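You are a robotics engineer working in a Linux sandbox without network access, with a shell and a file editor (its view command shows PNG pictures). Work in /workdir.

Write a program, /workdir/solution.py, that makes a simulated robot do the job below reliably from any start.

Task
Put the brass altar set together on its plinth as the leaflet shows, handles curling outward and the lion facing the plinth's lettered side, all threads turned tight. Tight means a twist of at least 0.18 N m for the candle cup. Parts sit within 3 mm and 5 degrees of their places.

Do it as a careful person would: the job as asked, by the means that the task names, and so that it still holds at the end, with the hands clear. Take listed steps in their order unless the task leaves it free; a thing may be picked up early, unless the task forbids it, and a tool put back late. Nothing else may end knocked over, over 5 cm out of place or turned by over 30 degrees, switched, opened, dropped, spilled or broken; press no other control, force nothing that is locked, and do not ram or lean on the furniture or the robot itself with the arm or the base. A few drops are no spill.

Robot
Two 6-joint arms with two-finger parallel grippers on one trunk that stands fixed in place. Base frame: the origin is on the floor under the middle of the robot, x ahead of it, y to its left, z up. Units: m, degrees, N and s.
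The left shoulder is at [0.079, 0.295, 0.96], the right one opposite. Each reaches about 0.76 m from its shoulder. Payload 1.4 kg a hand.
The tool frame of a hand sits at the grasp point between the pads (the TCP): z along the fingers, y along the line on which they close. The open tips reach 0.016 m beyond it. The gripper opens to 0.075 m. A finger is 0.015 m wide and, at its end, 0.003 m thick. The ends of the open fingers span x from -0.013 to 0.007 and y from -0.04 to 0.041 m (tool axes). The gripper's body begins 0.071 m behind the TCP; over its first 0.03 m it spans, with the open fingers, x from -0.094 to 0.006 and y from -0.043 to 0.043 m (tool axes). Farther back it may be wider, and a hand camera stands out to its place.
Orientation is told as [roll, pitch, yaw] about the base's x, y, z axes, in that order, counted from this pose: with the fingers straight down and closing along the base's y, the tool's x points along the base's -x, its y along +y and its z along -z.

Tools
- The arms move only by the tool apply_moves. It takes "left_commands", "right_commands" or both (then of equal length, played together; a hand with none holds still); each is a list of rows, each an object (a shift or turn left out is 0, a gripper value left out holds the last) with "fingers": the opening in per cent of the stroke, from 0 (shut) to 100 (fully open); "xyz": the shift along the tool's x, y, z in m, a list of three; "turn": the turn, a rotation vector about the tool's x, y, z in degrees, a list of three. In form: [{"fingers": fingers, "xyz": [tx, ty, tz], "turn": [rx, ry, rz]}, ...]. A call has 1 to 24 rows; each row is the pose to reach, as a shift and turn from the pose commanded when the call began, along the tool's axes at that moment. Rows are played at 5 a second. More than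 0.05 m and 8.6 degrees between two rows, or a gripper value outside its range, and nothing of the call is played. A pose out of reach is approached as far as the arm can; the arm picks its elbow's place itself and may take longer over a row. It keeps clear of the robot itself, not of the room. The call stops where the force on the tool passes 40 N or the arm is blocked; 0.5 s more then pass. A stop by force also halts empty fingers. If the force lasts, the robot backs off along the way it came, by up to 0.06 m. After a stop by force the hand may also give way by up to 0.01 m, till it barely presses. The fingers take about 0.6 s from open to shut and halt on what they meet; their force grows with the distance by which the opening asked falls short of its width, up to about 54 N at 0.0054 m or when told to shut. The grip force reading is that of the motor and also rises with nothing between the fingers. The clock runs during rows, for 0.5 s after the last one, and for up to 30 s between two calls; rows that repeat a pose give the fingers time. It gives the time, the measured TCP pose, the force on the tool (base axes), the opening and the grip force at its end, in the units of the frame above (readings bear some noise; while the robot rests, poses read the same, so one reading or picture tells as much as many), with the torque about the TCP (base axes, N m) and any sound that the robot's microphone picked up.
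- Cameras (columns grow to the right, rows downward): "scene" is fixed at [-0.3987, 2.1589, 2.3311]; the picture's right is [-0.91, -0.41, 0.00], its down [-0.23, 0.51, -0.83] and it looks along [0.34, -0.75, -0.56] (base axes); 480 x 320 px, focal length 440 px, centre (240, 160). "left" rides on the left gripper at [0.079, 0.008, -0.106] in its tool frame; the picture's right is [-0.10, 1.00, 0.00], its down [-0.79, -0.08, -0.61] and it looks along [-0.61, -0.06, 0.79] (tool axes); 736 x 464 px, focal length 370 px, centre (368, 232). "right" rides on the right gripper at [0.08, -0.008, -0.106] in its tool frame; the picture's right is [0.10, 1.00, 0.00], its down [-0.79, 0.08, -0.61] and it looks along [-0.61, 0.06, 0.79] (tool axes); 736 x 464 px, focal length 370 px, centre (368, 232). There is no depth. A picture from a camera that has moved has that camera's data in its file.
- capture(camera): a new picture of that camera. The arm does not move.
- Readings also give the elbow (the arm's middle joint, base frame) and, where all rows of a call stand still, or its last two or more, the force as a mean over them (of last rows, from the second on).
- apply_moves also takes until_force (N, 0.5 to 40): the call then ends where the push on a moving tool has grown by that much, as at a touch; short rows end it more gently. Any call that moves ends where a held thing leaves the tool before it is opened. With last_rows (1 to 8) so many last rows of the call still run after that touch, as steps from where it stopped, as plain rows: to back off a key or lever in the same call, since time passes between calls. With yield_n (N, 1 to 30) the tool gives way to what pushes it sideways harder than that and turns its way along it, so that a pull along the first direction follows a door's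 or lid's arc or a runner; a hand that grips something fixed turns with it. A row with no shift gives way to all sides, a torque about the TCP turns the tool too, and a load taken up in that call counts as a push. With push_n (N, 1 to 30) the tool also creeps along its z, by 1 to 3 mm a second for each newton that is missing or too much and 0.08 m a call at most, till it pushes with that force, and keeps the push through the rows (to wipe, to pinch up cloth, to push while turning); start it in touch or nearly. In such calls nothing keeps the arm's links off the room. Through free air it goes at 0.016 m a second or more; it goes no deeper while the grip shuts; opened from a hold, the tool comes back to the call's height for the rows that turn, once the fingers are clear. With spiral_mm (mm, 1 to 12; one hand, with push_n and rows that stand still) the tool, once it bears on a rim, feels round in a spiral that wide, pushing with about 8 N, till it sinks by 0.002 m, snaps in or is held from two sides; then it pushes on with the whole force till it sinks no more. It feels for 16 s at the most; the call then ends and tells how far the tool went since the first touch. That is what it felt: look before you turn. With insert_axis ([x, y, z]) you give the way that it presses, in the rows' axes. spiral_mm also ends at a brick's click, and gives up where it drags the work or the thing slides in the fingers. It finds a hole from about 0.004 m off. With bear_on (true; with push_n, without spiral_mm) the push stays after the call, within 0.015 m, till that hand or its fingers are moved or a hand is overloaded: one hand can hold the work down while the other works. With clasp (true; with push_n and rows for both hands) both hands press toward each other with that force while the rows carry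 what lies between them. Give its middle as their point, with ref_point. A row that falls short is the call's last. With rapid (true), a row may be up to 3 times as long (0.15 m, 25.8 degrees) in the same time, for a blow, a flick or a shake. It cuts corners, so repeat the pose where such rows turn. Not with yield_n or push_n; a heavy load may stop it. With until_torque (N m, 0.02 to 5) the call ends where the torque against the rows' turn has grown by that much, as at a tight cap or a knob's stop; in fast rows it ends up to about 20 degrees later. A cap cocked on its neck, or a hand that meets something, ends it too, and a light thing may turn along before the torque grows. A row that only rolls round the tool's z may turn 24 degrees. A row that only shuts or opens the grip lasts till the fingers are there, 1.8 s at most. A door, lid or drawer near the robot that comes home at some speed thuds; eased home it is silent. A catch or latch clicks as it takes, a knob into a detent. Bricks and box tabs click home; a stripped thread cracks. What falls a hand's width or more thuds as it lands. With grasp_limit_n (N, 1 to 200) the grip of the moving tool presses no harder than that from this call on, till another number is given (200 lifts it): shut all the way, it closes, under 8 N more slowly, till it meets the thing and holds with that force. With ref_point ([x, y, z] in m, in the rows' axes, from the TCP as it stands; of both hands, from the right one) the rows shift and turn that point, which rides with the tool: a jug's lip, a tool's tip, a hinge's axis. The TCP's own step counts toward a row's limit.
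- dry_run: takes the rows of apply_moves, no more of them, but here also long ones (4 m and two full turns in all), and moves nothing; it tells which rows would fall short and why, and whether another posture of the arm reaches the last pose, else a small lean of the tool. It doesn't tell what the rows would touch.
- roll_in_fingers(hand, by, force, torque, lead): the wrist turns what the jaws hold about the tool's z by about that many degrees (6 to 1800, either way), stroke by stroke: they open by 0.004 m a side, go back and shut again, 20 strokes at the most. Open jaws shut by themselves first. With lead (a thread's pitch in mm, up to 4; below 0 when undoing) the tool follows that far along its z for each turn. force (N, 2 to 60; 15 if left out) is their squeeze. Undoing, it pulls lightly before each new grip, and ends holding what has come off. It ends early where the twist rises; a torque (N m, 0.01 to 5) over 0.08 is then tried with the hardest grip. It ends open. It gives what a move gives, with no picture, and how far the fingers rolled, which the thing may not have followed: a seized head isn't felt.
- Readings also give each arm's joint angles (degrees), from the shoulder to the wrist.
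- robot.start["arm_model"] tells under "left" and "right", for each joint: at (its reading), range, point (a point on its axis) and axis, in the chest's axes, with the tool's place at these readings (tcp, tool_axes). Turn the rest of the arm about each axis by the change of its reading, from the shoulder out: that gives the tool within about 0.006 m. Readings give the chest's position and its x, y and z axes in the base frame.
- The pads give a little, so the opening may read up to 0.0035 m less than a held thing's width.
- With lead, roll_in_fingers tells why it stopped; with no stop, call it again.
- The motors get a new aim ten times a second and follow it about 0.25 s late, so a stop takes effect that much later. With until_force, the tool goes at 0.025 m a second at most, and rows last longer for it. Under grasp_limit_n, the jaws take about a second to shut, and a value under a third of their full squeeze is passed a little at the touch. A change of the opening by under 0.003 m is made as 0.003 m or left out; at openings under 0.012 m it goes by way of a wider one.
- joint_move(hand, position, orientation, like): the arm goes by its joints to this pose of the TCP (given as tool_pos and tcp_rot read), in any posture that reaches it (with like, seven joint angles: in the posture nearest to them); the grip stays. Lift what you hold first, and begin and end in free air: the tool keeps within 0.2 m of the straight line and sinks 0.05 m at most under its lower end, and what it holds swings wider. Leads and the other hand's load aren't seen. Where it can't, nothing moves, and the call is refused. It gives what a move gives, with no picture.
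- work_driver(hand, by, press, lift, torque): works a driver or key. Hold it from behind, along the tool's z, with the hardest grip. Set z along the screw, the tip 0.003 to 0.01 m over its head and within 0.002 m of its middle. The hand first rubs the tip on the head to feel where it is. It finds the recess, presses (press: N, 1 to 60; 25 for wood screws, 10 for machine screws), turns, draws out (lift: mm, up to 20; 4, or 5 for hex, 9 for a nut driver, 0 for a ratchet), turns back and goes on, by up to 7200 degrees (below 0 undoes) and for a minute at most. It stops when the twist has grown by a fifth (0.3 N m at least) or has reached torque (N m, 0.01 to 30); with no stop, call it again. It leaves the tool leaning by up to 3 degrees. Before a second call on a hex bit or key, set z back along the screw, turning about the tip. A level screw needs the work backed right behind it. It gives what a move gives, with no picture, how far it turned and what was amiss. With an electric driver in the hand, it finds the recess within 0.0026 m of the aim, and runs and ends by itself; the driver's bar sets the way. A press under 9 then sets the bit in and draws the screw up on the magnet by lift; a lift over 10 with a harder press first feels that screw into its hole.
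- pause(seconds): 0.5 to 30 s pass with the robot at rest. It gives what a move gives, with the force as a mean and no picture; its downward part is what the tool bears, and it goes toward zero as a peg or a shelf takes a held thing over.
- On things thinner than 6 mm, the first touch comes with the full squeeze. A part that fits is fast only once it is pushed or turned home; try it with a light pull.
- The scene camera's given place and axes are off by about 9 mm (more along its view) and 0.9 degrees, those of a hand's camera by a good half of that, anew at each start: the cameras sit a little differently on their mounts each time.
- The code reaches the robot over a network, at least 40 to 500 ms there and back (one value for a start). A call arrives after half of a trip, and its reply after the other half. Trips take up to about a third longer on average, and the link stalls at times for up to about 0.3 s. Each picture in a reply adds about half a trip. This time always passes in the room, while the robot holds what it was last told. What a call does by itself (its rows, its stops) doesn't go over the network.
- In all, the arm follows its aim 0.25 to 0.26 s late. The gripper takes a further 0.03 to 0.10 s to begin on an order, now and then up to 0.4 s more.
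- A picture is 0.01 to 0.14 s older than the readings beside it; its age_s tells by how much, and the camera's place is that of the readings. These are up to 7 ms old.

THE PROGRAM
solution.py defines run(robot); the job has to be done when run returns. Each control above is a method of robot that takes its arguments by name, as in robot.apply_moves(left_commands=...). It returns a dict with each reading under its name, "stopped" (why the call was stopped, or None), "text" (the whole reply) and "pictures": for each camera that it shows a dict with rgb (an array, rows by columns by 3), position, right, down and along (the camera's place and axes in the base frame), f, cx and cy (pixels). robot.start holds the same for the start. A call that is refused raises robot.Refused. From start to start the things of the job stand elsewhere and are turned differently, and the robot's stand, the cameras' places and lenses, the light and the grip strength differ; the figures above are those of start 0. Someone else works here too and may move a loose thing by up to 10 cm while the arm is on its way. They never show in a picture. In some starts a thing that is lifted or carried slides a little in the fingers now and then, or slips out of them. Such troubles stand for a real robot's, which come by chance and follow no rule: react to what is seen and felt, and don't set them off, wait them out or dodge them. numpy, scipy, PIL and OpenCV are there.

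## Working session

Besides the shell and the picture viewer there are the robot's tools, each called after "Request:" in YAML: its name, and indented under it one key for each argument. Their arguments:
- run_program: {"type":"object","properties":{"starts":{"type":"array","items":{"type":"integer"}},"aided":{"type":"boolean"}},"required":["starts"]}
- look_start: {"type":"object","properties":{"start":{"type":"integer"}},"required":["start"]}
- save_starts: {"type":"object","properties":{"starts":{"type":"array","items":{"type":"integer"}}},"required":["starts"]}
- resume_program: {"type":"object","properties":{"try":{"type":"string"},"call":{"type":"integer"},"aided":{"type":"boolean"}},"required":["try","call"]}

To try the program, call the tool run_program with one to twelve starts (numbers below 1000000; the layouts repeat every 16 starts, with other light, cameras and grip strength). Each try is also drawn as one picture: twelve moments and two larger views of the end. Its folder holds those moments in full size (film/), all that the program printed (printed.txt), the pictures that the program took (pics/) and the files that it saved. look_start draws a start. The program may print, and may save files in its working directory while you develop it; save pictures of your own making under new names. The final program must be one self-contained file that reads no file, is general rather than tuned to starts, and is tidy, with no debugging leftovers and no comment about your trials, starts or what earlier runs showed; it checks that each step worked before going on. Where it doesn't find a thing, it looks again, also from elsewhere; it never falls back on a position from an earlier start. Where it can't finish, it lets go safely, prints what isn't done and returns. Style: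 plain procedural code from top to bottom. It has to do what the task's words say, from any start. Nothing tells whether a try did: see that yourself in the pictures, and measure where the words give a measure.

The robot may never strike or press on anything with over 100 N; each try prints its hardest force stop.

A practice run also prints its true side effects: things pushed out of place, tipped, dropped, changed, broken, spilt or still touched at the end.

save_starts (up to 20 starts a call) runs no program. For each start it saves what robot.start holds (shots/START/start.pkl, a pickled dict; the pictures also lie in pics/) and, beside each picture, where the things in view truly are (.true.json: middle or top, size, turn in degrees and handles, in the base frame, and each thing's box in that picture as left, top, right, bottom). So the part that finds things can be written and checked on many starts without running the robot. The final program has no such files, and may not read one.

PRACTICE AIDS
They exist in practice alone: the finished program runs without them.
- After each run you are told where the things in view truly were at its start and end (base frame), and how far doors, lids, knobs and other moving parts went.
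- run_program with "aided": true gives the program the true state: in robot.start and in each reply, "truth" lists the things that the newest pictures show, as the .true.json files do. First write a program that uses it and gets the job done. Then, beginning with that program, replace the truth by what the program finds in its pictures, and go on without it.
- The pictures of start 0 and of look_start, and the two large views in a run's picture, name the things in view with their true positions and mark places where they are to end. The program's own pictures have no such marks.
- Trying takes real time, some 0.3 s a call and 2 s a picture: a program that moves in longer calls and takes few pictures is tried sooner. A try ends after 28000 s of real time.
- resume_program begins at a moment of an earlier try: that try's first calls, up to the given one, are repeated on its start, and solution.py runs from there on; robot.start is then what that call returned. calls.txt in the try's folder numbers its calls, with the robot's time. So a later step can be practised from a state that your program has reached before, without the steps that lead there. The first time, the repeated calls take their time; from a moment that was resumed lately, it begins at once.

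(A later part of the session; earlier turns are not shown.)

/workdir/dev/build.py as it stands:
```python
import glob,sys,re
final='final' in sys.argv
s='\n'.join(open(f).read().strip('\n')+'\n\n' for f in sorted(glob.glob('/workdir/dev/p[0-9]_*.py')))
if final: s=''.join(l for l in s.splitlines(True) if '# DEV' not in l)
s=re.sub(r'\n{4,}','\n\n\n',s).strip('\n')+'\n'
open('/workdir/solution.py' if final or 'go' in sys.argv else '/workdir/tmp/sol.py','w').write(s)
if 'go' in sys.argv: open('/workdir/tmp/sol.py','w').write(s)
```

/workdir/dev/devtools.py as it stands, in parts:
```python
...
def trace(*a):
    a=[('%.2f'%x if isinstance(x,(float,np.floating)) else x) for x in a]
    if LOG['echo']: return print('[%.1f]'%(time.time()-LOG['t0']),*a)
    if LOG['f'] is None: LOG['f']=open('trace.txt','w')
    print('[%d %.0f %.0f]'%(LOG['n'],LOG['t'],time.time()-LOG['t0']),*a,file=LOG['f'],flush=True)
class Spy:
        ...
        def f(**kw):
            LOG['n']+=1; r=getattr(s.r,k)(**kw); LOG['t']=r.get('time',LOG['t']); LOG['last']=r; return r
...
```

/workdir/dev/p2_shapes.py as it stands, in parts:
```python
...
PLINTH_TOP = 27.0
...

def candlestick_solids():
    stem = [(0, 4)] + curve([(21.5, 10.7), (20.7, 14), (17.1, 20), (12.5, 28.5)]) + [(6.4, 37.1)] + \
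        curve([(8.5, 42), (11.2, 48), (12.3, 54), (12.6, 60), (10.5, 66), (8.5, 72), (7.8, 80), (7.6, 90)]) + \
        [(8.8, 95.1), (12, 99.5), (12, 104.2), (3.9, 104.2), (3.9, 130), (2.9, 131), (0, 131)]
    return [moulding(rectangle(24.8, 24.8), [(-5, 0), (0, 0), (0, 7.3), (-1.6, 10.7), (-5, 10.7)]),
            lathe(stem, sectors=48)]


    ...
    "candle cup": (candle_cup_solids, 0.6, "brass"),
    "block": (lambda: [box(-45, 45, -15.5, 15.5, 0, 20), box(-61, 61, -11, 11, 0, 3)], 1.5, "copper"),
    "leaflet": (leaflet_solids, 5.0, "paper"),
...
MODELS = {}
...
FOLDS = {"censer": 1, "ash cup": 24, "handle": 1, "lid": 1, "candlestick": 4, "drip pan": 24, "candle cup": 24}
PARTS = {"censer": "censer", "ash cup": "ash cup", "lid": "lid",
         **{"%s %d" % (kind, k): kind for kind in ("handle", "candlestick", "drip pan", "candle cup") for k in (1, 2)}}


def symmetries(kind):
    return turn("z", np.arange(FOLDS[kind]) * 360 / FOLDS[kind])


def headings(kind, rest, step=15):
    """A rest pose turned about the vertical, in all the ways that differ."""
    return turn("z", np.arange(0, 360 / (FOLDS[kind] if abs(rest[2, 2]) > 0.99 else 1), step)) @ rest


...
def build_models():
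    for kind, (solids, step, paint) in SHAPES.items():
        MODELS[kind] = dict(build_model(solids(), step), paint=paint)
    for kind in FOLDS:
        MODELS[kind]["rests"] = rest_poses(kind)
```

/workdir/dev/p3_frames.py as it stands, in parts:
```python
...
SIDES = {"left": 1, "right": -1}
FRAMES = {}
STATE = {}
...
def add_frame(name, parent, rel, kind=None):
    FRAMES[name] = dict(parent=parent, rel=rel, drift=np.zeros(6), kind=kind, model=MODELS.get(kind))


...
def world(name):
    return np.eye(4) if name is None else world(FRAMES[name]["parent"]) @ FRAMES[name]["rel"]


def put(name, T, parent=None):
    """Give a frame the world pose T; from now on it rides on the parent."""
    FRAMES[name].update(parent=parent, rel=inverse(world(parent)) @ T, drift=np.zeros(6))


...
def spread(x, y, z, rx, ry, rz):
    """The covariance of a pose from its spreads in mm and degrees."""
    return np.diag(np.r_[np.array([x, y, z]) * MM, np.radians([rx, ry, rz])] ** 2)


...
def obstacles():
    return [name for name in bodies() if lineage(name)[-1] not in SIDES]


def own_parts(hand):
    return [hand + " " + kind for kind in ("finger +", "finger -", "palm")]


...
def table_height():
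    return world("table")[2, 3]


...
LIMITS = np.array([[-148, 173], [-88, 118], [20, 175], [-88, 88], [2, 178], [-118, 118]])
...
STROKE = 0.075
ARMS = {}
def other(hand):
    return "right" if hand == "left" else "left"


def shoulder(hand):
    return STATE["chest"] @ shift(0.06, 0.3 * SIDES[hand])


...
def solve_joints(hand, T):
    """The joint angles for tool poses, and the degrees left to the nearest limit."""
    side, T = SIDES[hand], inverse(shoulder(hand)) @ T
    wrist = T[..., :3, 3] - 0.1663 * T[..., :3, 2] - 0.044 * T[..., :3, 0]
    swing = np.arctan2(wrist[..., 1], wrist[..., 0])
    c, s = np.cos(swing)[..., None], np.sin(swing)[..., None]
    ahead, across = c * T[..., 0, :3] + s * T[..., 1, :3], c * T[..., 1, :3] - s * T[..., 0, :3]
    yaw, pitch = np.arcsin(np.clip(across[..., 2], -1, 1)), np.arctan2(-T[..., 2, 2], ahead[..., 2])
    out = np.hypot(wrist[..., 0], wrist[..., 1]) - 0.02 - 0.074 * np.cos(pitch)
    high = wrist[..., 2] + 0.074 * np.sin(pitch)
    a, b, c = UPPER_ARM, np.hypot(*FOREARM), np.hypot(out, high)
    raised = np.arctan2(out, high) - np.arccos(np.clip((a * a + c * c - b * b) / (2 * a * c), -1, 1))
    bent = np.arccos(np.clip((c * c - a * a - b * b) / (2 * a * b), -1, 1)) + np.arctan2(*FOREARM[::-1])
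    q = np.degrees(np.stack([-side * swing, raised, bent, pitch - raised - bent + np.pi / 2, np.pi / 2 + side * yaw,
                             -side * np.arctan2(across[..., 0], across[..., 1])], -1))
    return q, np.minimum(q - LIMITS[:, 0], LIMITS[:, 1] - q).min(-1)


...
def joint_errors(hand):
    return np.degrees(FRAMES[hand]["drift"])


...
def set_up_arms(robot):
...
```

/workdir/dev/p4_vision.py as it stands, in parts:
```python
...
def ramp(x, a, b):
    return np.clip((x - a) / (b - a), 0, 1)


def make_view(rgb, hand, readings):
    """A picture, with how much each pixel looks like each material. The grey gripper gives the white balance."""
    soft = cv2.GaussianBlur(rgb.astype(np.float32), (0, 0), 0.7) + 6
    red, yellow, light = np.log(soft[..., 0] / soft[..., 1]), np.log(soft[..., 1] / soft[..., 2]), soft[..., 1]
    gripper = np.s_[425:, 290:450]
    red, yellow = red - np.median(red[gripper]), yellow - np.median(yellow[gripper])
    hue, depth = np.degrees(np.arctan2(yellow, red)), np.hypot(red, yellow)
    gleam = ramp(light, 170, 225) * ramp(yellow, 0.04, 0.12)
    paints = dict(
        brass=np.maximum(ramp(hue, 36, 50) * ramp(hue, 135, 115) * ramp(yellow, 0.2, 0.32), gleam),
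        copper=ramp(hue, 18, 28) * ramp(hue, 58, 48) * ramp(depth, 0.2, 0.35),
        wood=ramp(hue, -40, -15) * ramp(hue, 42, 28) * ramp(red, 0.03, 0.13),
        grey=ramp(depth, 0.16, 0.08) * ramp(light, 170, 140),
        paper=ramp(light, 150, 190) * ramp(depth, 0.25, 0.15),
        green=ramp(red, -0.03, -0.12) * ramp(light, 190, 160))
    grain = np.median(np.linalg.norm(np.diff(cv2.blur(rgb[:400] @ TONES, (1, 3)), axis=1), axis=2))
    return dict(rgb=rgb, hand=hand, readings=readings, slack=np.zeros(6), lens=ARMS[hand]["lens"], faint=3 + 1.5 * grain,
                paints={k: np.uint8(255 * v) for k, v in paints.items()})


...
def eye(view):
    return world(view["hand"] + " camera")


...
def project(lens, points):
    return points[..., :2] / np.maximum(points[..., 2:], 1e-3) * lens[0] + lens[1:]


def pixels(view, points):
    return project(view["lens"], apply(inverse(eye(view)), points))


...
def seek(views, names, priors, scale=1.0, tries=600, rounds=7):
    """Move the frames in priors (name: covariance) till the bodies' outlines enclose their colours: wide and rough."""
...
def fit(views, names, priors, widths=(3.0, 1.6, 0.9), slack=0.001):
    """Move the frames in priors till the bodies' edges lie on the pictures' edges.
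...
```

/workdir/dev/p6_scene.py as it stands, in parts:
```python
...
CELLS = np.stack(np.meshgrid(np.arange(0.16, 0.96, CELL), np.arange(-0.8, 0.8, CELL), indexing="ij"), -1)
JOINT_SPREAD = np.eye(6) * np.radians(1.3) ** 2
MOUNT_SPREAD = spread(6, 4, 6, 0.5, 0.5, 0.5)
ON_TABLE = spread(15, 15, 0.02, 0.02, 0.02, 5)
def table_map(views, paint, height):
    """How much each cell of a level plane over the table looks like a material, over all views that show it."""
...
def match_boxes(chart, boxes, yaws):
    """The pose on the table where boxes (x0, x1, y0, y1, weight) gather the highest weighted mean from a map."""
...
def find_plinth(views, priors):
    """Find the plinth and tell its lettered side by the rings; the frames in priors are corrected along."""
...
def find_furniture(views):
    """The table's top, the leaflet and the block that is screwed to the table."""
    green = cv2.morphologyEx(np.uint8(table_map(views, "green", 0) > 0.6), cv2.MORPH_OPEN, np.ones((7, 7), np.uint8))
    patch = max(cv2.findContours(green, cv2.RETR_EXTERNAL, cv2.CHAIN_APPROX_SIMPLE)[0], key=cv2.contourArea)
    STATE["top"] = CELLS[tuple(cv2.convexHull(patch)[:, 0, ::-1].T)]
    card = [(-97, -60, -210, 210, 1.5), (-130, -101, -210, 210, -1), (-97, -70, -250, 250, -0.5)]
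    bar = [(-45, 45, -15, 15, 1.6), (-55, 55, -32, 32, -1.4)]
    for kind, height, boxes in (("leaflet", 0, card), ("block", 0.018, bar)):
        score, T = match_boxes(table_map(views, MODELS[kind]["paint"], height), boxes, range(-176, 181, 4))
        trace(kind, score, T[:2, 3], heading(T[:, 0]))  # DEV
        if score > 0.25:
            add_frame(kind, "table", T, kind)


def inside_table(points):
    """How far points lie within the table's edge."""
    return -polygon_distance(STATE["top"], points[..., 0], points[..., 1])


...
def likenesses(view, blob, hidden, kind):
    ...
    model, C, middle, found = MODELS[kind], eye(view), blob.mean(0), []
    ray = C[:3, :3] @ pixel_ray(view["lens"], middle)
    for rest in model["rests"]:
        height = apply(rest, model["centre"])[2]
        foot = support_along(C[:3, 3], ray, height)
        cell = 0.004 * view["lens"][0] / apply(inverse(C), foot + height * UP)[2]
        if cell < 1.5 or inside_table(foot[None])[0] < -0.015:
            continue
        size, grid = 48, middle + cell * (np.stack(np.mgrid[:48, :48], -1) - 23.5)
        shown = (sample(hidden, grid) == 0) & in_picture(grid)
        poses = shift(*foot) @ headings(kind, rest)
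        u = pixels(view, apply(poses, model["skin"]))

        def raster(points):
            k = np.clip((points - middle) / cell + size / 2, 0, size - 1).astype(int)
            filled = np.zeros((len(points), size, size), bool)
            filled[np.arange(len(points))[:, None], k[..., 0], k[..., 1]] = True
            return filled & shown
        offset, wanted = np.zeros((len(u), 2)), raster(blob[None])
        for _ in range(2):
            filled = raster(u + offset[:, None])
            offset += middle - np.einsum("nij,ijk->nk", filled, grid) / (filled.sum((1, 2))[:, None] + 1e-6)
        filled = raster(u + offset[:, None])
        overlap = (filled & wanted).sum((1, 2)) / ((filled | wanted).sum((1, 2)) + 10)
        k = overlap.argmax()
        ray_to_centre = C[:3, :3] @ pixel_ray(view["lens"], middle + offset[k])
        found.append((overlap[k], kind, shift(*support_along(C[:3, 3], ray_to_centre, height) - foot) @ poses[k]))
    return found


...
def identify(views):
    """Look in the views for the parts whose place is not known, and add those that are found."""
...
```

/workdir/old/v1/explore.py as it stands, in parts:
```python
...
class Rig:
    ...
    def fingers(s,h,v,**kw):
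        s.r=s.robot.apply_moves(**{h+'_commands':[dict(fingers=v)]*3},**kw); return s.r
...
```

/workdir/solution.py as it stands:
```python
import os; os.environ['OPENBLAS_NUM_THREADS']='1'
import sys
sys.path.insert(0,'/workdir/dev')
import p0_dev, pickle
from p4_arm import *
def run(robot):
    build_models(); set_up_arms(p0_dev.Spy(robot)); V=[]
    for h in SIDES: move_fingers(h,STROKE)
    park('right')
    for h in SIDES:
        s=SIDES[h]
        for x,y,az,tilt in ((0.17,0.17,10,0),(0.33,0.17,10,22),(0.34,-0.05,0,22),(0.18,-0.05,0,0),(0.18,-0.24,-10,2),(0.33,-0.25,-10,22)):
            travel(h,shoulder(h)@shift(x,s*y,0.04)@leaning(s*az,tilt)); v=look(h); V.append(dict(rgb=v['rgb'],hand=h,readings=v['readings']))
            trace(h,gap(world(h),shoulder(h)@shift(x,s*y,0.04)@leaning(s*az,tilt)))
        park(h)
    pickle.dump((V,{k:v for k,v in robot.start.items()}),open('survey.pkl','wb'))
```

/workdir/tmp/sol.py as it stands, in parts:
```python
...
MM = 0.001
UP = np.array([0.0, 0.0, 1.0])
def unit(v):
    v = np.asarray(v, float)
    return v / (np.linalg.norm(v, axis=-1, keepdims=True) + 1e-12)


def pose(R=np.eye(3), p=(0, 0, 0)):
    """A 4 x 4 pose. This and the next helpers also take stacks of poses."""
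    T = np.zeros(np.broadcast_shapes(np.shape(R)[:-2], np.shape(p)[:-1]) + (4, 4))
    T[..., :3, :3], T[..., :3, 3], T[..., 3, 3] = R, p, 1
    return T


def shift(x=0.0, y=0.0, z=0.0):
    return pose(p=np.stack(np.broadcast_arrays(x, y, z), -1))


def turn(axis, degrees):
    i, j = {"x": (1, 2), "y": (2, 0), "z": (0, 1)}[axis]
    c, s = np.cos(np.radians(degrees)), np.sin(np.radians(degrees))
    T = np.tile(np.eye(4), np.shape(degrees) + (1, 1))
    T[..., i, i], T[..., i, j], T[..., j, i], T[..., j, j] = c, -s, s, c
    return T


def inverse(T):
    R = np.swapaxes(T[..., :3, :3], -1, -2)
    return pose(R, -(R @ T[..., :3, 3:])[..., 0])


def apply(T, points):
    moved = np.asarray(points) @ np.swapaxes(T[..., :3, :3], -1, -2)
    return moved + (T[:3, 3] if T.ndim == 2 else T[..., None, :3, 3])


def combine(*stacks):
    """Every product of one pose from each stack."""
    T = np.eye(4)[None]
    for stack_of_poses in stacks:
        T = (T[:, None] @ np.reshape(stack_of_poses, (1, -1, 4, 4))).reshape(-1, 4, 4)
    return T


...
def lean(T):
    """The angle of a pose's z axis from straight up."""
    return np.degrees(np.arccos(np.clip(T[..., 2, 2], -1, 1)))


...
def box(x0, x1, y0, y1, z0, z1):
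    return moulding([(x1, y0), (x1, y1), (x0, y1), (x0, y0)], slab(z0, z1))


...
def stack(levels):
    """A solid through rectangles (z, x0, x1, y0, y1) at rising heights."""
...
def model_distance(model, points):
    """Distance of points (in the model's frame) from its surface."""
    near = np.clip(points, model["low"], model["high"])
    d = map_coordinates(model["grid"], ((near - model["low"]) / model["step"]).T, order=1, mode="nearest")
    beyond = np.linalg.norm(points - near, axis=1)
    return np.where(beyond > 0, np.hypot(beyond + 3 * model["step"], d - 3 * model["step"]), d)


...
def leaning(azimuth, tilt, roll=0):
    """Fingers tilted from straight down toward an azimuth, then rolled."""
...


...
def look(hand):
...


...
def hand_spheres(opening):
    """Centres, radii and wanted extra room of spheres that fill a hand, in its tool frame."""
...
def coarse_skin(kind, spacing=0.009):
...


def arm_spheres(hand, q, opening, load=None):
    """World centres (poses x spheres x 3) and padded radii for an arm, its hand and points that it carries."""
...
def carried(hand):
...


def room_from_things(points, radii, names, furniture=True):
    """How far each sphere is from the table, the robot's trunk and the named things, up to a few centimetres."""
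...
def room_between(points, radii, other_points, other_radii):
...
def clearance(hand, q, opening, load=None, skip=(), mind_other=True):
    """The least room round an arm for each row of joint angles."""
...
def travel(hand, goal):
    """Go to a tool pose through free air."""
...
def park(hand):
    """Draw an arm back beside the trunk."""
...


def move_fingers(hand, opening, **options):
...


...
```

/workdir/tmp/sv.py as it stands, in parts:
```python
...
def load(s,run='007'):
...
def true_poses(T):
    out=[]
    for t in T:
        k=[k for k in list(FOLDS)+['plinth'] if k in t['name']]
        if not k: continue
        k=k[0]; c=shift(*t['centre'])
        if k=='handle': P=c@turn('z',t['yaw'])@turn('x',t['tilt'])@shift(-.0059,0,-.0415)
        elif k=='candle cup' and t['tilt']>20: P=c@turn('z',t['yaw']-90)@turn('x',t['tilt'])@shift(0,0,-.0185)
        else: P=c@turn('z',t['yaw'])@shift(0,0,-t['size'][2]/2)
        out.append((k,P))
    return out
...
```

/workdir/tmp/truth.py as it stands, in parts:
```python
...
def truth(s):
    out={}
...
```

```bash
cd /workdir && python3 - <<'E'
s=open('dev/p4_vision.py').read()
s=s.replace('''        copper=ramp(hue, 18, 28) * ramp(hue, 58, 48) * ramp(depth, 0.2, 0.35),
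        wood=ramp(hue, -40, -15) * ramp(hue, 42, 28) * ramp(red, 0.03, 0.13),''','''        copper=ramp(hue, 18, 28) * ramp(hue, 58, 48) * ramp(depth, 0.36, 0.48),
        wood=ramp(hue, -40, -15) * ramp(red, 0.03, 0.13) * np.maximum(ramp(hue, 32, 22), ramp(hue, 55, 42) * ramp(depth, 0.5, 0.4)),''')
open('dev/p4_vision.py','w').write(s)
s=open('dev/p2_shapes.py').read()
s=s.replace('''box(-61, 61, -11, 11, 0, 3)], 1.5, "copper")''','''box(-61, 61, -11, 11, 0, 3)], 1.5, "wood")''')
s=s.replace('''

def symmetries(kind):''','''
# In the leaflet's order: each part, what it sits on, its pose there, and how far it is lowered into it.
PLACES = {
    "censer": ("plinth", shift(z=PLINTH_TOP * MM), 0.006),
    "ash cup": ("censer", shift(z=0.063), 0.034),
    "handle 1": ("censer", shift(0.0494, 0, 0.051), 0.015),
    "handle 2": ("censer", shift(-0.0494, 0, 0.051) @ turn("z", 180), 0.015),
    "lid": ("ash cup", shift(z=0.038), 0.008),
    "candlestick 1": ("plinth", shift(0.13, 0, PLINTH_TOP * MM), 0.007),
    "candlestick 2": ("plinth", shift(-0.13, 0, PLINTH_TOP * MM), 0.007),
    "drip pan 1": ("candlestick 1", shift(z=0.1042), 0.027),
    "drip pan 2": ("candlestick 2", shift(z=0.1042), 0.027),
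    "candle cup 1": ("candlestick 1", shift(z=0.1202), 0.011),
    "candle cup 2": ("candlestick 2", shift(z=0.1202), 0.011),
}
PARTS = {name: name.rstrip(" 12") for name in PLACES}


def symmetries(kind):''')
s=s.replace('''PARTS = {"censer": "censer", "ash cup": "ash cup", "lid": "lid",
         **{"%s %d" % (kind, k): kind for kind in ("handle", "candlestick", "drip pan", "candle cup") for k in (1, 2)}}
''','')
open('dev/p2_shapes.py','w').write(s)
s=open('dev/p3_frames.py').read()
s=s.replace('''    return q, np.minimum(q - LIMITS[:, 0], LIMITS[:, 1] - q).min(-1)''','''    read = q - joint_errors(hand)
    return q, np.minimum(read - LIMITS[:, 0], LIMITS[:, 1] - read).min(-1)''')
open('dev/p3_frames.py','w').write(s)
s=open('dev/p6_scene.py').read()
s=s.replace('''    for kind, height, boxes in (("leaflet", 0, card), ("block", 0.018, bar)):
        score, T = match_boxes(table_map(views, MODELS[kind]["paint"], height), boxes, range(-176, 181, 4))
''','''    free = (np.abs(apply(inverse(world("plinth"))[[0, 1, 3]][:, [0, 1, 3]], CELLS)) > [0.19, 0.075]).any(-1)
    for kind, height, boxes in (("leaflet", 0, card), ("block", 0.018, bar)):
        chart = table_map(views, MODELS[kind]["paint"], height) * free
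        score, T = match_boxes(chart, boxes, range(-176, 181, 4))
''').replace('''apply(inverse(world("plinth"))[[0, 1, 3]][:, [0, 1, 3]], CELLS))''','''(CELLS - world("plinth")[:2, 3]) @ world("plinth")[:2, :2])''')
s=s.replace('''        size, grid = 48, middle''','''        outline_area = cv2.contourArea(cv2.convexHull(np.float32(pixels(view, apply(shift(*foot) @ rest, model["hull"])))))
        if not 0.45 < cv2.contourArea(cv2.convexHull(np.float32(blob))) / outline_area < 1.7:
            continue
        size, grid = 48, middle''')
s=s.replace('''        u = pixels(view, apply(poses, model["skin"]))
''','''        u = project(view["lens"], apply(inverse(C) @ poses, model["skin"][::1 + len(model["skin"]) // 1500]))
''')
s=s.replace('''        for _ in range(2):
            filled = raster(u + offset[:, None])
            offset += middle - np.einsum("nij,ijk->nk", filled, grid) / (filled.sum((1, 2))[:, None] + 1e-6)
        filled = raster(u + offset[:, None])
''','''        filled = raster(u).reshape(len(u), -1)
        offset = middle - filled @ grid.reshape(-1, 2) / (filled.sum(1)[:, None] + 1e-6)
        filled = raster(u + offset[:, None])
''').replace("offset, wanted = np.zeros((len(u), 2)), raster(blob[None])","wanted = raster(blob[None])")
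s=s.rstrip()+'''


def lay_down(name):
    """Take a part to lie exactly in its nearest rest pose on the table, if it is close to that."""
    T, model = world(name), FRAMES[name]["model"]
    rest = max(model["rests"], key=lambda rest: (symmetries(PARTS[name])[:, :3, :3] @ rest[2, :3] @ T[2, :3]).max())
    down = max(symmetries(PARTS[name])[:, :3, :3] @ rest[2, :3], key=lambda down: down @ T[2, :3])
    centre, height = apply(T, model["centre"]), table_height() + apply(rest, model["centre"])[2]
    if down @ T[2, :3] > np.cos(np.radians(12)) and abs(centre[2] - height) < 0.008:
        R = Rotation.align_vectors([UP], [T[:3, :3] @ down])[0].as_matrix() @ T[:3, :3]
        put(name, pose(R, np.r_[centre[:2], height] - R @ model["centre"]), "table")


def calibrate(views):
    """Find the cameras' mounts, the joints' errors, the furniture and the parts from a round of views."""
    for hand in SIDES:
        own, mount = [view for view in views if view["hand"] == hand], {hand + " camera": MOUNT_SPREAD}
        seek(own[:3], own_parts(hand)[:2], mount)
        fit(own, own_parts(hand)[:2], mount)
    add_frame("plinth", "table", np.eye(4), "plinth")
    add_frame("rings", "plinth", np.eye(4), "rings")
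    priors = {"left": JOINT_SPREAD, "right": JOINT_SPREAD, "table": spread(0.01, 0.01, 15, 0.01, 0.01, 0.01)}
    find_plinth(views, priors)
    find_furniture(views)
    for widths in ((6.0, 4.0, 2.5), (3.0, 1.6, 0.9)):
        identify(views)
        names = [name for name in PARTS if name in FRAMES]
        for name in names:
            lay_down(name)
            priors[name] = spread(15, 15, 0.4, 0.7, 0.7, 5)
        found = fit(views, names + ["plinth", "rings"], {**priors, "plinth": ON_TABLE}, widths, 0.25)
    trace("calibrated", joint_errors("left"), joint_errors("right"), np.array([f[0] for f in found.values()]))  # DEV
    find_furniture(views)
    for name in obstacles():
        put(name, world(name), FRAMES[name]["parent"])

'''
open('dev/p6_scene.py','w').write(s)
E
cat > dev/p7_plan.py <<'E'

# ---------------------------------------------------------------- grasps and plans

BACK_OFF = 0.055
REGRASP_COST, HANDOVER_COST = 1.0, 1.6


def about_axis(step=15, span=360):
    return turn("z", np.arange(0, span, step))


# For each kind of part, in mm: the point between the pads, frames whose y the fingers may close along, the width
# there, the places (x, z) on the pads that may take it, and a cost for grips that hold less well.
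SIDEWAYS = turn("z", np.array([90, 270]))
GRIPS = {
    "censer": [((0, 0, 88), about_axis(), 57, [(0, 7)], 0)],
    "ash cup": [((0, 0, 40), np.eye(4), 58, [(0, 12), (3.5, 14)], 0), ((0, 0, 18), np.eye(4), 45, [(0, 7)], 0.1)],
    "handle": [((-6, 0, 56), SIDEWAYS, 6.3, [(0, 7), (0, 12), (4, 14)], 0.05),
               ((-3.2, 0, 39), turn("y", -20.5) @ SIDEWAYS, 6.1, [(0, 7), (0, 12), (4, 14)], 0.1),
               ((0.1, 0, 23), SIDEWAYS, 7.2, [(0, 7), (0, 12), (4, 14)], 0.1),
               ((-6, 0, 56), about_axis(180), 14, [(0, 8)], 0), ((-1, 0, 32), about_axis(180), 14, [(0, 8)], 0.05),
               ((8, 0, 78), about_axis(180), 15, [(0, 9)], 0.2),
               ((15.6, 0, 77.2), turn("x", 90) @ about_axis(30), 11.2, [(0, 12), (4, 14)], 0.6)],
    "lid": [((0, -2, 53), SIDEWAYS, 20, [(0, 5)], 0), ((0, 0, 9.5), about_axis(), 58, [(2.5, 11.5)], 0.1)],
    "candlestick": [((0, 0, 83), about_axis(span=90), 15.6, [(0, 7)], 0), ((0, 0, 102), about_axis(span=90), 24, [(0, 7)], 0.15),
                    ((0, 0, 57), about_axis(span=90), 25, [(0, 7)], 0.25)],
    "drip pan": [((0, 0, 10), np.eye(4), 23.8, [(0, 11), (3, 13)], 0), ((0, 0, 6.5), np.eye(4), 72, [(0, 9)], 1.0)],
    "candle cup": [((0, 0, 25), np.eye(4), 29.5, [(0, 7), (2, 11)], 0), ((0, 0, 18.5), turn("x", 90), 37, [(0, 8)], 0.6)],
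}


def opening_for(width):
    return min(STROKE, width + (0.016 if width > 0.01 else 0.009))


def grasps_of(kind):
    """Tool poses in a part's frame at which the hand clears it, with their widths and costs."""
    model, grasps = MODELS[kind], []
    if "grasps" in model:
        return model["grasps"]
    for centre, frames, width, spots, cost in GRIPS[kind]:
        for x, z in spots:
            T = combine(shift(*np.array(centre) * MM), frames, turn("y", np.arange(0, 181, 10)), about_axis(180),
                        shift(-x * MM, 0, -z * MM))
            clear = np.ones(len(T), bool)
            for opening, back, least in ((width * MM, 0, -1.6), *((opening_for(width * MM), b, 0.8) for b in (0, 0.012, 0.03))):
                points, radii, extra = hand_spheres(opening)
                room = model_distance(model, apply(T @ shift(z=-back), points).reshape(-1, 3)).reshape(len(T), -1) - radii
                clear &= (room - 0.5 * extra * (least > 0)).min(1) > least * MM
            grasps += [(grasp, width * MM, cost + 0.04 * max(0, z - 10)) for grasp in T[clear]]
    model["grasps"] = [np.array(column) for column in zip(*grasps)]
    return model["grasps"]


def stance_costs(hand, tools, widths, name, lift):
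    """What it costs a hand to come to each of the tool poses from behind, and to leave it upward."""
    costs = np.full(len(tools), np.inf)
    index = np.nonzero(solve_joints(hand, tools)[1] > 3)[0]
    T = tools[index]
    q, margin = solve_joints(hand, np.stack([T, T @ shift(z=-0.02), T @ shift(z=-BACK_OFF), shift(z=lift) @ T], 1))
    for width in np.unique(widths[index]):
        chosen = np.nonzero((widths[index] == width) & (margin.min(1) > 3))[0]
        for k in np.array_split(chosen, len(chosen) // 300 + 1) if len(chosen) else []:
            room = clearance(hand, q[k].reshape(-1, 6), opening_for(width), None, [name], False).reshape(-1, 4).min(1)
            cost = 1.5 * np.exp((3 - margin[k].min(1)) / 5) + 1.5 * np.exp(-np.maximum(room, -0.002) / 0.0015)
            costs[index[k]] = np.where(room > -0.0005, cost, np.inf)
    return costs


def station_costs(name, poses, grasps, lift, top=None):
    """The cost of holding a part at each pose, for each of its like turns, each hand and each grasp."""
    tools, widths, costs = grasps
    like = symmetries(PARTS[name])
    result = np.full((len(poses), len(like), 2, len(tools)), np.inf)
    T = like[:, None] @ tools
    usable = np.nonzero(apply(poses[0] @ T, [(0.085, 0, -0.118), (-0.044, 0, -0.15)])[..., 2].min(-1) > table_height() + 0.025)
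    T = (poses[:, None] @ T[usable]).reshape(-1, 4, 4)
    for side, hand in enumerate(SIDES):
        cost = stance_costs(hand, T, np.tile(widths[usable[1]], len(poses)), name, lift)
        result[:, usable[0], side, usable[1]] = cost.reshape(len(poses), -1) + costs[usable[1]]
    return result.reshape(len(poses), len(like), -1)


def free_spots(name, count=9):
    """Roomy places on the table, within easy reach, to put a part down on."""
    model = MODELS[PARTS[name]]
    radius = np.linalg.norm((model["hull"] - model["centre"])[:, :None if lean(world(name)) > 30 else 2], axis=1).max()
    spots = np.c_[CELLS[::4, ::4].reshape(-1, 2), np.full(CELLS[::4, ::4, 0].size, table_height())]
    spots = spots[inside_table(spots) > radius + 0.025]
    skins = np.vstack([apply(world(body), FRAMES[body]["model"]["skin"][::2]) for body in obstacles() if body != name])
    room = cKDTree(skins[:, :2]).query(spots[:, :2])[0] - radius
    reach = np.array([np.linalg.norm(spots[:, :2] - shoulder(hand)[:2, 3], axis=1) for hand in SIDES])
    worth = np.minimum(room, 0.05) - 0.35 * np.abs(reach.min(0) - 0.4) - 0.08 * reach.max(0)
    chosen = []
    for k in np.argsort(-worth):
        if len(chosen) < count and room[k] > 0.012 and all(np.linalg.norm(spots[k] - spot) > 0.08 for spot in chosen):
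            chosen.append(spots[k])
    return chosen


def nearest_rest(name):
    like, up = symmetries(PARTS[name])[:, :3, :3], world(name)[2, :3]
    return max(MODELS[PARTS[name]]["rests"], key=lambda rest: (like @ rest[2, :3] @ up).max())


def with_regrasps(ends, table):
    """Least costs between each grip and the ends when the part may be put down and taken anew, and where."""
    costs = ends
    for _ in range(3):
        through = table + REGRASP_COST + (table + costs).min(1, keepdims=True)
        costs = np.minimum(ends, through.min(0))
    return costs, through.argmin(0)


def meeting(name, grips):
    """A pose in the air at which the left and the right hand can both hold a part by these (grasp, width)."""
    a, b = grips[0][0][:3, 2], grips[1][0][:3, 2]
    y = unit(b - a)
    x = unit(np.cross(y, grips[0][0][:3, :2] @ [1, 0.37]))
    middle = pose(np.array([x, y, np.cross(x, y)]).T, (grips[0][0] + grips[1][0])[:3, 3] / 2)
    places = shift(*np.meshgrid([0.36, 0.43, 0.5], [-0.15, 0, 0.12], table_height() + np.array([0.13, 0.19, 0.25])))
    places = places.reshape(-1, 4, 4)
    poses = combine(places[inside_table(places[:, :3, 3]) > 0.05], turn("y", np.arange(0, 360, 20)), inverse(middle))
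    costs = 2 * (apply(poses, middle[None, :3, 3])[:, 0, 2] - table_height())
    for hand, (grasp, width) in zip(SIDES, grips):
        k = np.isfinite(costs)
        costs[k] += stance_costs(hand, poses[k] @ grasp, np.full(k.sum(), width), name, 0.01)
    for k in np.argsort(costs)[:6]:
        arms = [arm_spheres(hand, solve_joints(hand, poses[k] @ grasp)[0][None], opening_for(width))
                for hand, (grasp, width) in zip(SIDES, grips)]
        room = room_from_things(apply(poses[k], coarse_skin(PARTS[name])), 0.0, [b for b in obstacles() if b != name]).min()
        if costs[k] < 1.5 and room > 0.025 and room_between(*arms[0], arms[1][0][0], arms[1][1]).min() > 0:
            return poses[k]
    return None


def best_handover(name, grasps, before, after, bound):
    """The cheapest way to pass a part between the hands: giver's grip, taker's grip and grasp, and the part's pose."""
    tools, widths, _ = grasps
    count, like = len(tools), symmetries(PARTS[name])[::1 + FOLDS[PARTS[name]] // 12]
    total = before[:, None] + after + HANDOVER_COST
    total[:count, :count] = total[count:, count:] = np.inf
    givers, takers = np.nonzero(total < bound)
    tried = 0
    for k in np.argsort(total[givers, takers])[:6000]:
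        giver, taker = givers[k] % count, takers[k] % count
        turned = like @ tools[taker]
        turned = turned[turned[:, :3, 2] @ tools[giver][:3, 2] < 0.3]
        if not len(turned):
            continue
        (mine, r, e), (theirs, s, f) = (hand_spheres(opening_for(widths[n])) for n in (giver, taker))
        apart = np.linalg.norm(apply(turned, theirs)[:, :, None] - apply(tools[giver], mine), axis=3)
        room = (apart - (r + e) - (s + f)[:, None]).min((1, 2))
        if room.max() > 0.004:
            grips = [(tools[giver], widths[giver]), (turned[room.argmax()], widths[taker])]
            T, tried = meeting(name, grips if givers[k] < count else grips[::-1]), tried + 1
            if T is not None:
                return givers[k], takers[k], grips[1][0], T
            if tried > 60:
                break
    return None


def goal_of(name):
    return world(PLACES[name][0]) @ PLACES[name][1]


def plan(name, thorough=True):
    """The first move of the cheapest way to bring a part to its place: who takes it how, and where to."""
    kind, holder, like = PARTS[name], FRAMES[name]["parent"], symmetries(PARTS[name])
    grasps = grasps_of(kind)
    if holder in SIDES:
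        extra = (inverse(FRAMES[name]["rel"]), ARMS[holder]["width"], ARMS[holder]["grip cost"])
        grasps = [np.concatenate([column, [value]]) for column, value in zip(grasps, extra)]
    count = len(grasps[0])
    shunned = np.zeros(2 * count)
    for failed, hand, k in STATE["failures"]:
        shunned[count * (hand == "right") + k % count] += 0.5 * (failed == name)
    if holder in SIDES:
        start = np.full((1, 2 * count), np.inf)
        start[0, count * (holder == "right") + count - 1] = 0
    else:
        start = station_costs(name, world(name)[None], grasps, 0.025)[0] + shunned
    goal = station_costs(name, goal_of(name)[None], grasps, PLACES[name][2] + 0.02)[0]
    goal = goal + np.tile(0.3 * np.abs(lean(grasps[0]) - 135) / 45, 2)
    ends, handover = goal.min(0), None
    costs = ends
    if thorough and (start.min(0) + ends).min() > REGRASP_COST + 0.4:
        rests = [rest for rest in MODELS[kind]["rests"] if lean(rest) < 1 and kind != "handle" or rest is nearest_rest(name)]
        poses = [combine(shift(*np.transpose(free_spots(name))), headings(kind, rest, 20)) for rest in rests]
        stations = np.concatenate([station_costs(name, some, grasps, 0.025) for some in poses])
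        poses, table = np.concatenate(poses), stations.min(1)
        costs, spot = with_regrasps(ends, table)
        handover = best_handover(name, grasps, with_regrasps(start.min(0), table)[0], costs, (start.min(0) + costs).min())
        if handover:
            ends = np.where(np.arange(2 * count) == handover[0], HANDOVER_COST + costs[handover[1]], np.inf)
            costs, spot = with_regrasps(ends, table)
    n = (start.min(0) + costs).argmin()
    move = dict(cost=start[:, n].min() + costs[n], hand=list(SIDES)[n // count], number=n % count,
                grasp=like[start[:, n].argmin()] @ grasps[0][n % count], width=grasps[1][n % count],
                grip_cost=grasps[2][n % count])
    back = inverse(like[start[:, n].argmin()])
    if costs[n] < ends[n]:
        return dict(move, to="table", pose=poses[spot[n]] @ like[stations[spot[n], :, n].argmin()] @ back)
    if handover:
        k = handover[1] % count
        return dict(move, to="other hand", pose=handover[3] @ back, then=dict(
            hand=other(move["hand"]), number=k, grasp=inverse(back) @ handover[2], width=grasps[1][k], grip_cost=grasps[2][k]))
    return dict(move, to="place", pose=goal_of(name) @ like[goal[:, n].argmin()] @ back)

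E
cat >> tmp/sv.py <<'E'
def true_scene(s):
    d=pickle.load(open(f'/workdir/shots/{s}/start.pkl','rb'))
    if not MODELS: build_models()
    FRAMES.clear(); set_up_arms(types.SimpleNamespace(start=d)); STATE['failures']=[]
    P=true_poses(truth(s))
    for k,T in P:
        n=k if k in PARTS or k=='plinth' else (k+' 1' if k+' 1' not in FRAMES else k+' 2')
        add_frame(n,'table',inverse(world('table'))@T,k)
    add_frame('rings','plinth',np.eye(4),'rings')
    p=world('plinth'); front=min(min(world(n)[0,3] for n in PARTS if n in FRAMES)-0.01,p[0,3]-0.2)
    STATE['top']=np.array([[front,-0.52],[0.95,-0.52],[0.95,0.75],[front,0.75]])
    add_frame('leaflet','table',shift(max(p[0,3]+0.23,max(world(n)[0,3] for n in PARTS if n in FRAMES and abs(world(n)[1,3]-0.24)<0.24)+0.15),0.24),'leaflet')
    for n in PARTS:
        if n in FRAMES: lay_down(n)
E
cat > tmp/t4.py <<'E'
from sv import *
for s in map(int,sys.argv[1:]):
    true_scene(s); out=[]; t0=time.time()
    for n in PARTS:
        if n not in FRAMES: add_frame(n,'table',shift(0.6,-0.35),PARTS[n])
        o=n+':'
        for it in range(5):
            m=plan(n); h=m['hand']
            if not np.isfinite(m['cost']): o+=' FAIL'; break
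            a=180-lean(world(n)@m['grasp']); b=180-lean(m['pose']@m['grasp'])
            o+=' %s%.1f w%.0f %.0f>%s%.0f'%(h[0].upper(),m['cost'],m['width']*1e3,a,m['to'][0],b)
            if m['to']=='place': break
            if m['to']=='table': put(n,m['pose'],'table')
            else:
                k=m['then']; put(n,world(k['hand'])@inverse(k['grasp']),k['hand']); ARMS[k['hand']].update({'width':k['width'],'grip cost':k['grip_cost']})
        put(n,goal_of(n)@(shift(z=0.008) if 'candle cup' in n else np.eye(4)),PLACES[n][0]); out.append(o)
    print(s,round(time.time()-t0),' | '.join(out).replace('candlestick','st').replace('candle ','').replace('drip ',''),flush=True)
print({k:len(grasps_of(k)[0]) for k in FOLDS})
E
python3 tmp/t4.py 0 7
```

```text
0 20 censer: L0.0 w57 50>p50 | ash cup: L0.2 w58 40>p40 | handle 1: L2.3 w7 30>o43 R0.3 w14 0>p80 | handle 2: L3.5 w6 20>t20 R1.9 w11 31>p90 | lid: L0.0 w20 40>p40 | st 1: R0.3 w24 50>p50 | st 2: L0.4 w24 60>p60 | pan 1: L0.3 w24 40>p40 | pan 2: L0.3 w24 40>p40 | cup 1: L0.1 w30 29>p50 | cup 2: FAIL
7 9 censer: L0.0 w57 50>p50 | ash cup: L0.3 w58 50>p50 | handle 1: L2.1 w7 20>o40 R0.2 w14 0>p60 | handle 2: R2.0 w11 1>p90 | lid: L0.1 w20 50>p50 | st 1: R0.3 w24 50>p50 | st 2: R1.6 w16 40>t40 L0.3 w24 50>p50 | pan 1: R0.3 w24 40>p40 | pan 2: R1.5 w24 0>t0 L0.3 w24 40>p40 | cup 1: L0.3 w30 4>p80 | cup 2: R0.9 w30 11>p90
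{'censer': 454, 'ash cup': 97, 'handle': 647, 'lid': 961, 'candlestick': 351, 'drip pan': 51, 'candle cup': 114}
```

```bash
cd /workdir && cat >> dev/p6_scene.py <<'E'

# ---------------------------------------------------------------- looking round

# Where a hand looks from: ahead of and outward from its shoulder, and the azimuth and tilt of its fingers.
LOOKOUTS = [(0.17, 0.17, 10, 0), (0.33, 0.17, 10, 22), (0.34, -0.05, 0, 22),
            (0.18, -0.05, 0, 0), (0.18, -0.24, -10, 2), (0.33, -0.25, -10, 22)]


def look_round(hand, attempt=0):
    """Views of the table from one hand; each attempt takes them from somewhat different places."""
    side, random, views = SIDES[hand], np.random.default_rng(attempt), []
    park(other(hand))
    for x, y, azimuth, tilt in LOOKOUTS + min(attempt, 2) * random.uniform(-1, 1, (6, 4)) * [0.025, 0.05, 12, 5]:
        goal = shoulder(hand) @ shift(x, side * y, 0.04) @ leaning(side * azimuth, tilt)
        q, margin = solve_joints(hand, goal)
        if margin > 0 and clearance(hand, q[None], ARMS[hand]["opening"], carried(hand))[0] > 0.015:
            travel(hand, goal)
            views.append(look(hand))
    return views
E
cat > dev/p9_run.py <<'E'

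def run(robot):
    import pickle
    build_models(); set_up_arms(Spy(robot))
    for h in SIDES: move_fingers(h,STROKE)
    V=look_round('left')+look_round('right')
    pickle.dump(([dict(rgb=v['rgb'],hand=v['hand'],readings=v['readings']) for v in V],dict(robot.start)),open('survey.pkl','wb'))
    trace(len(V))
E
python3 dev/build.py go; free -m | head -2
```

```text
               total        used        free      shared  buff/cache   available
Mem:            3984         296        3757          13         108        3688
```

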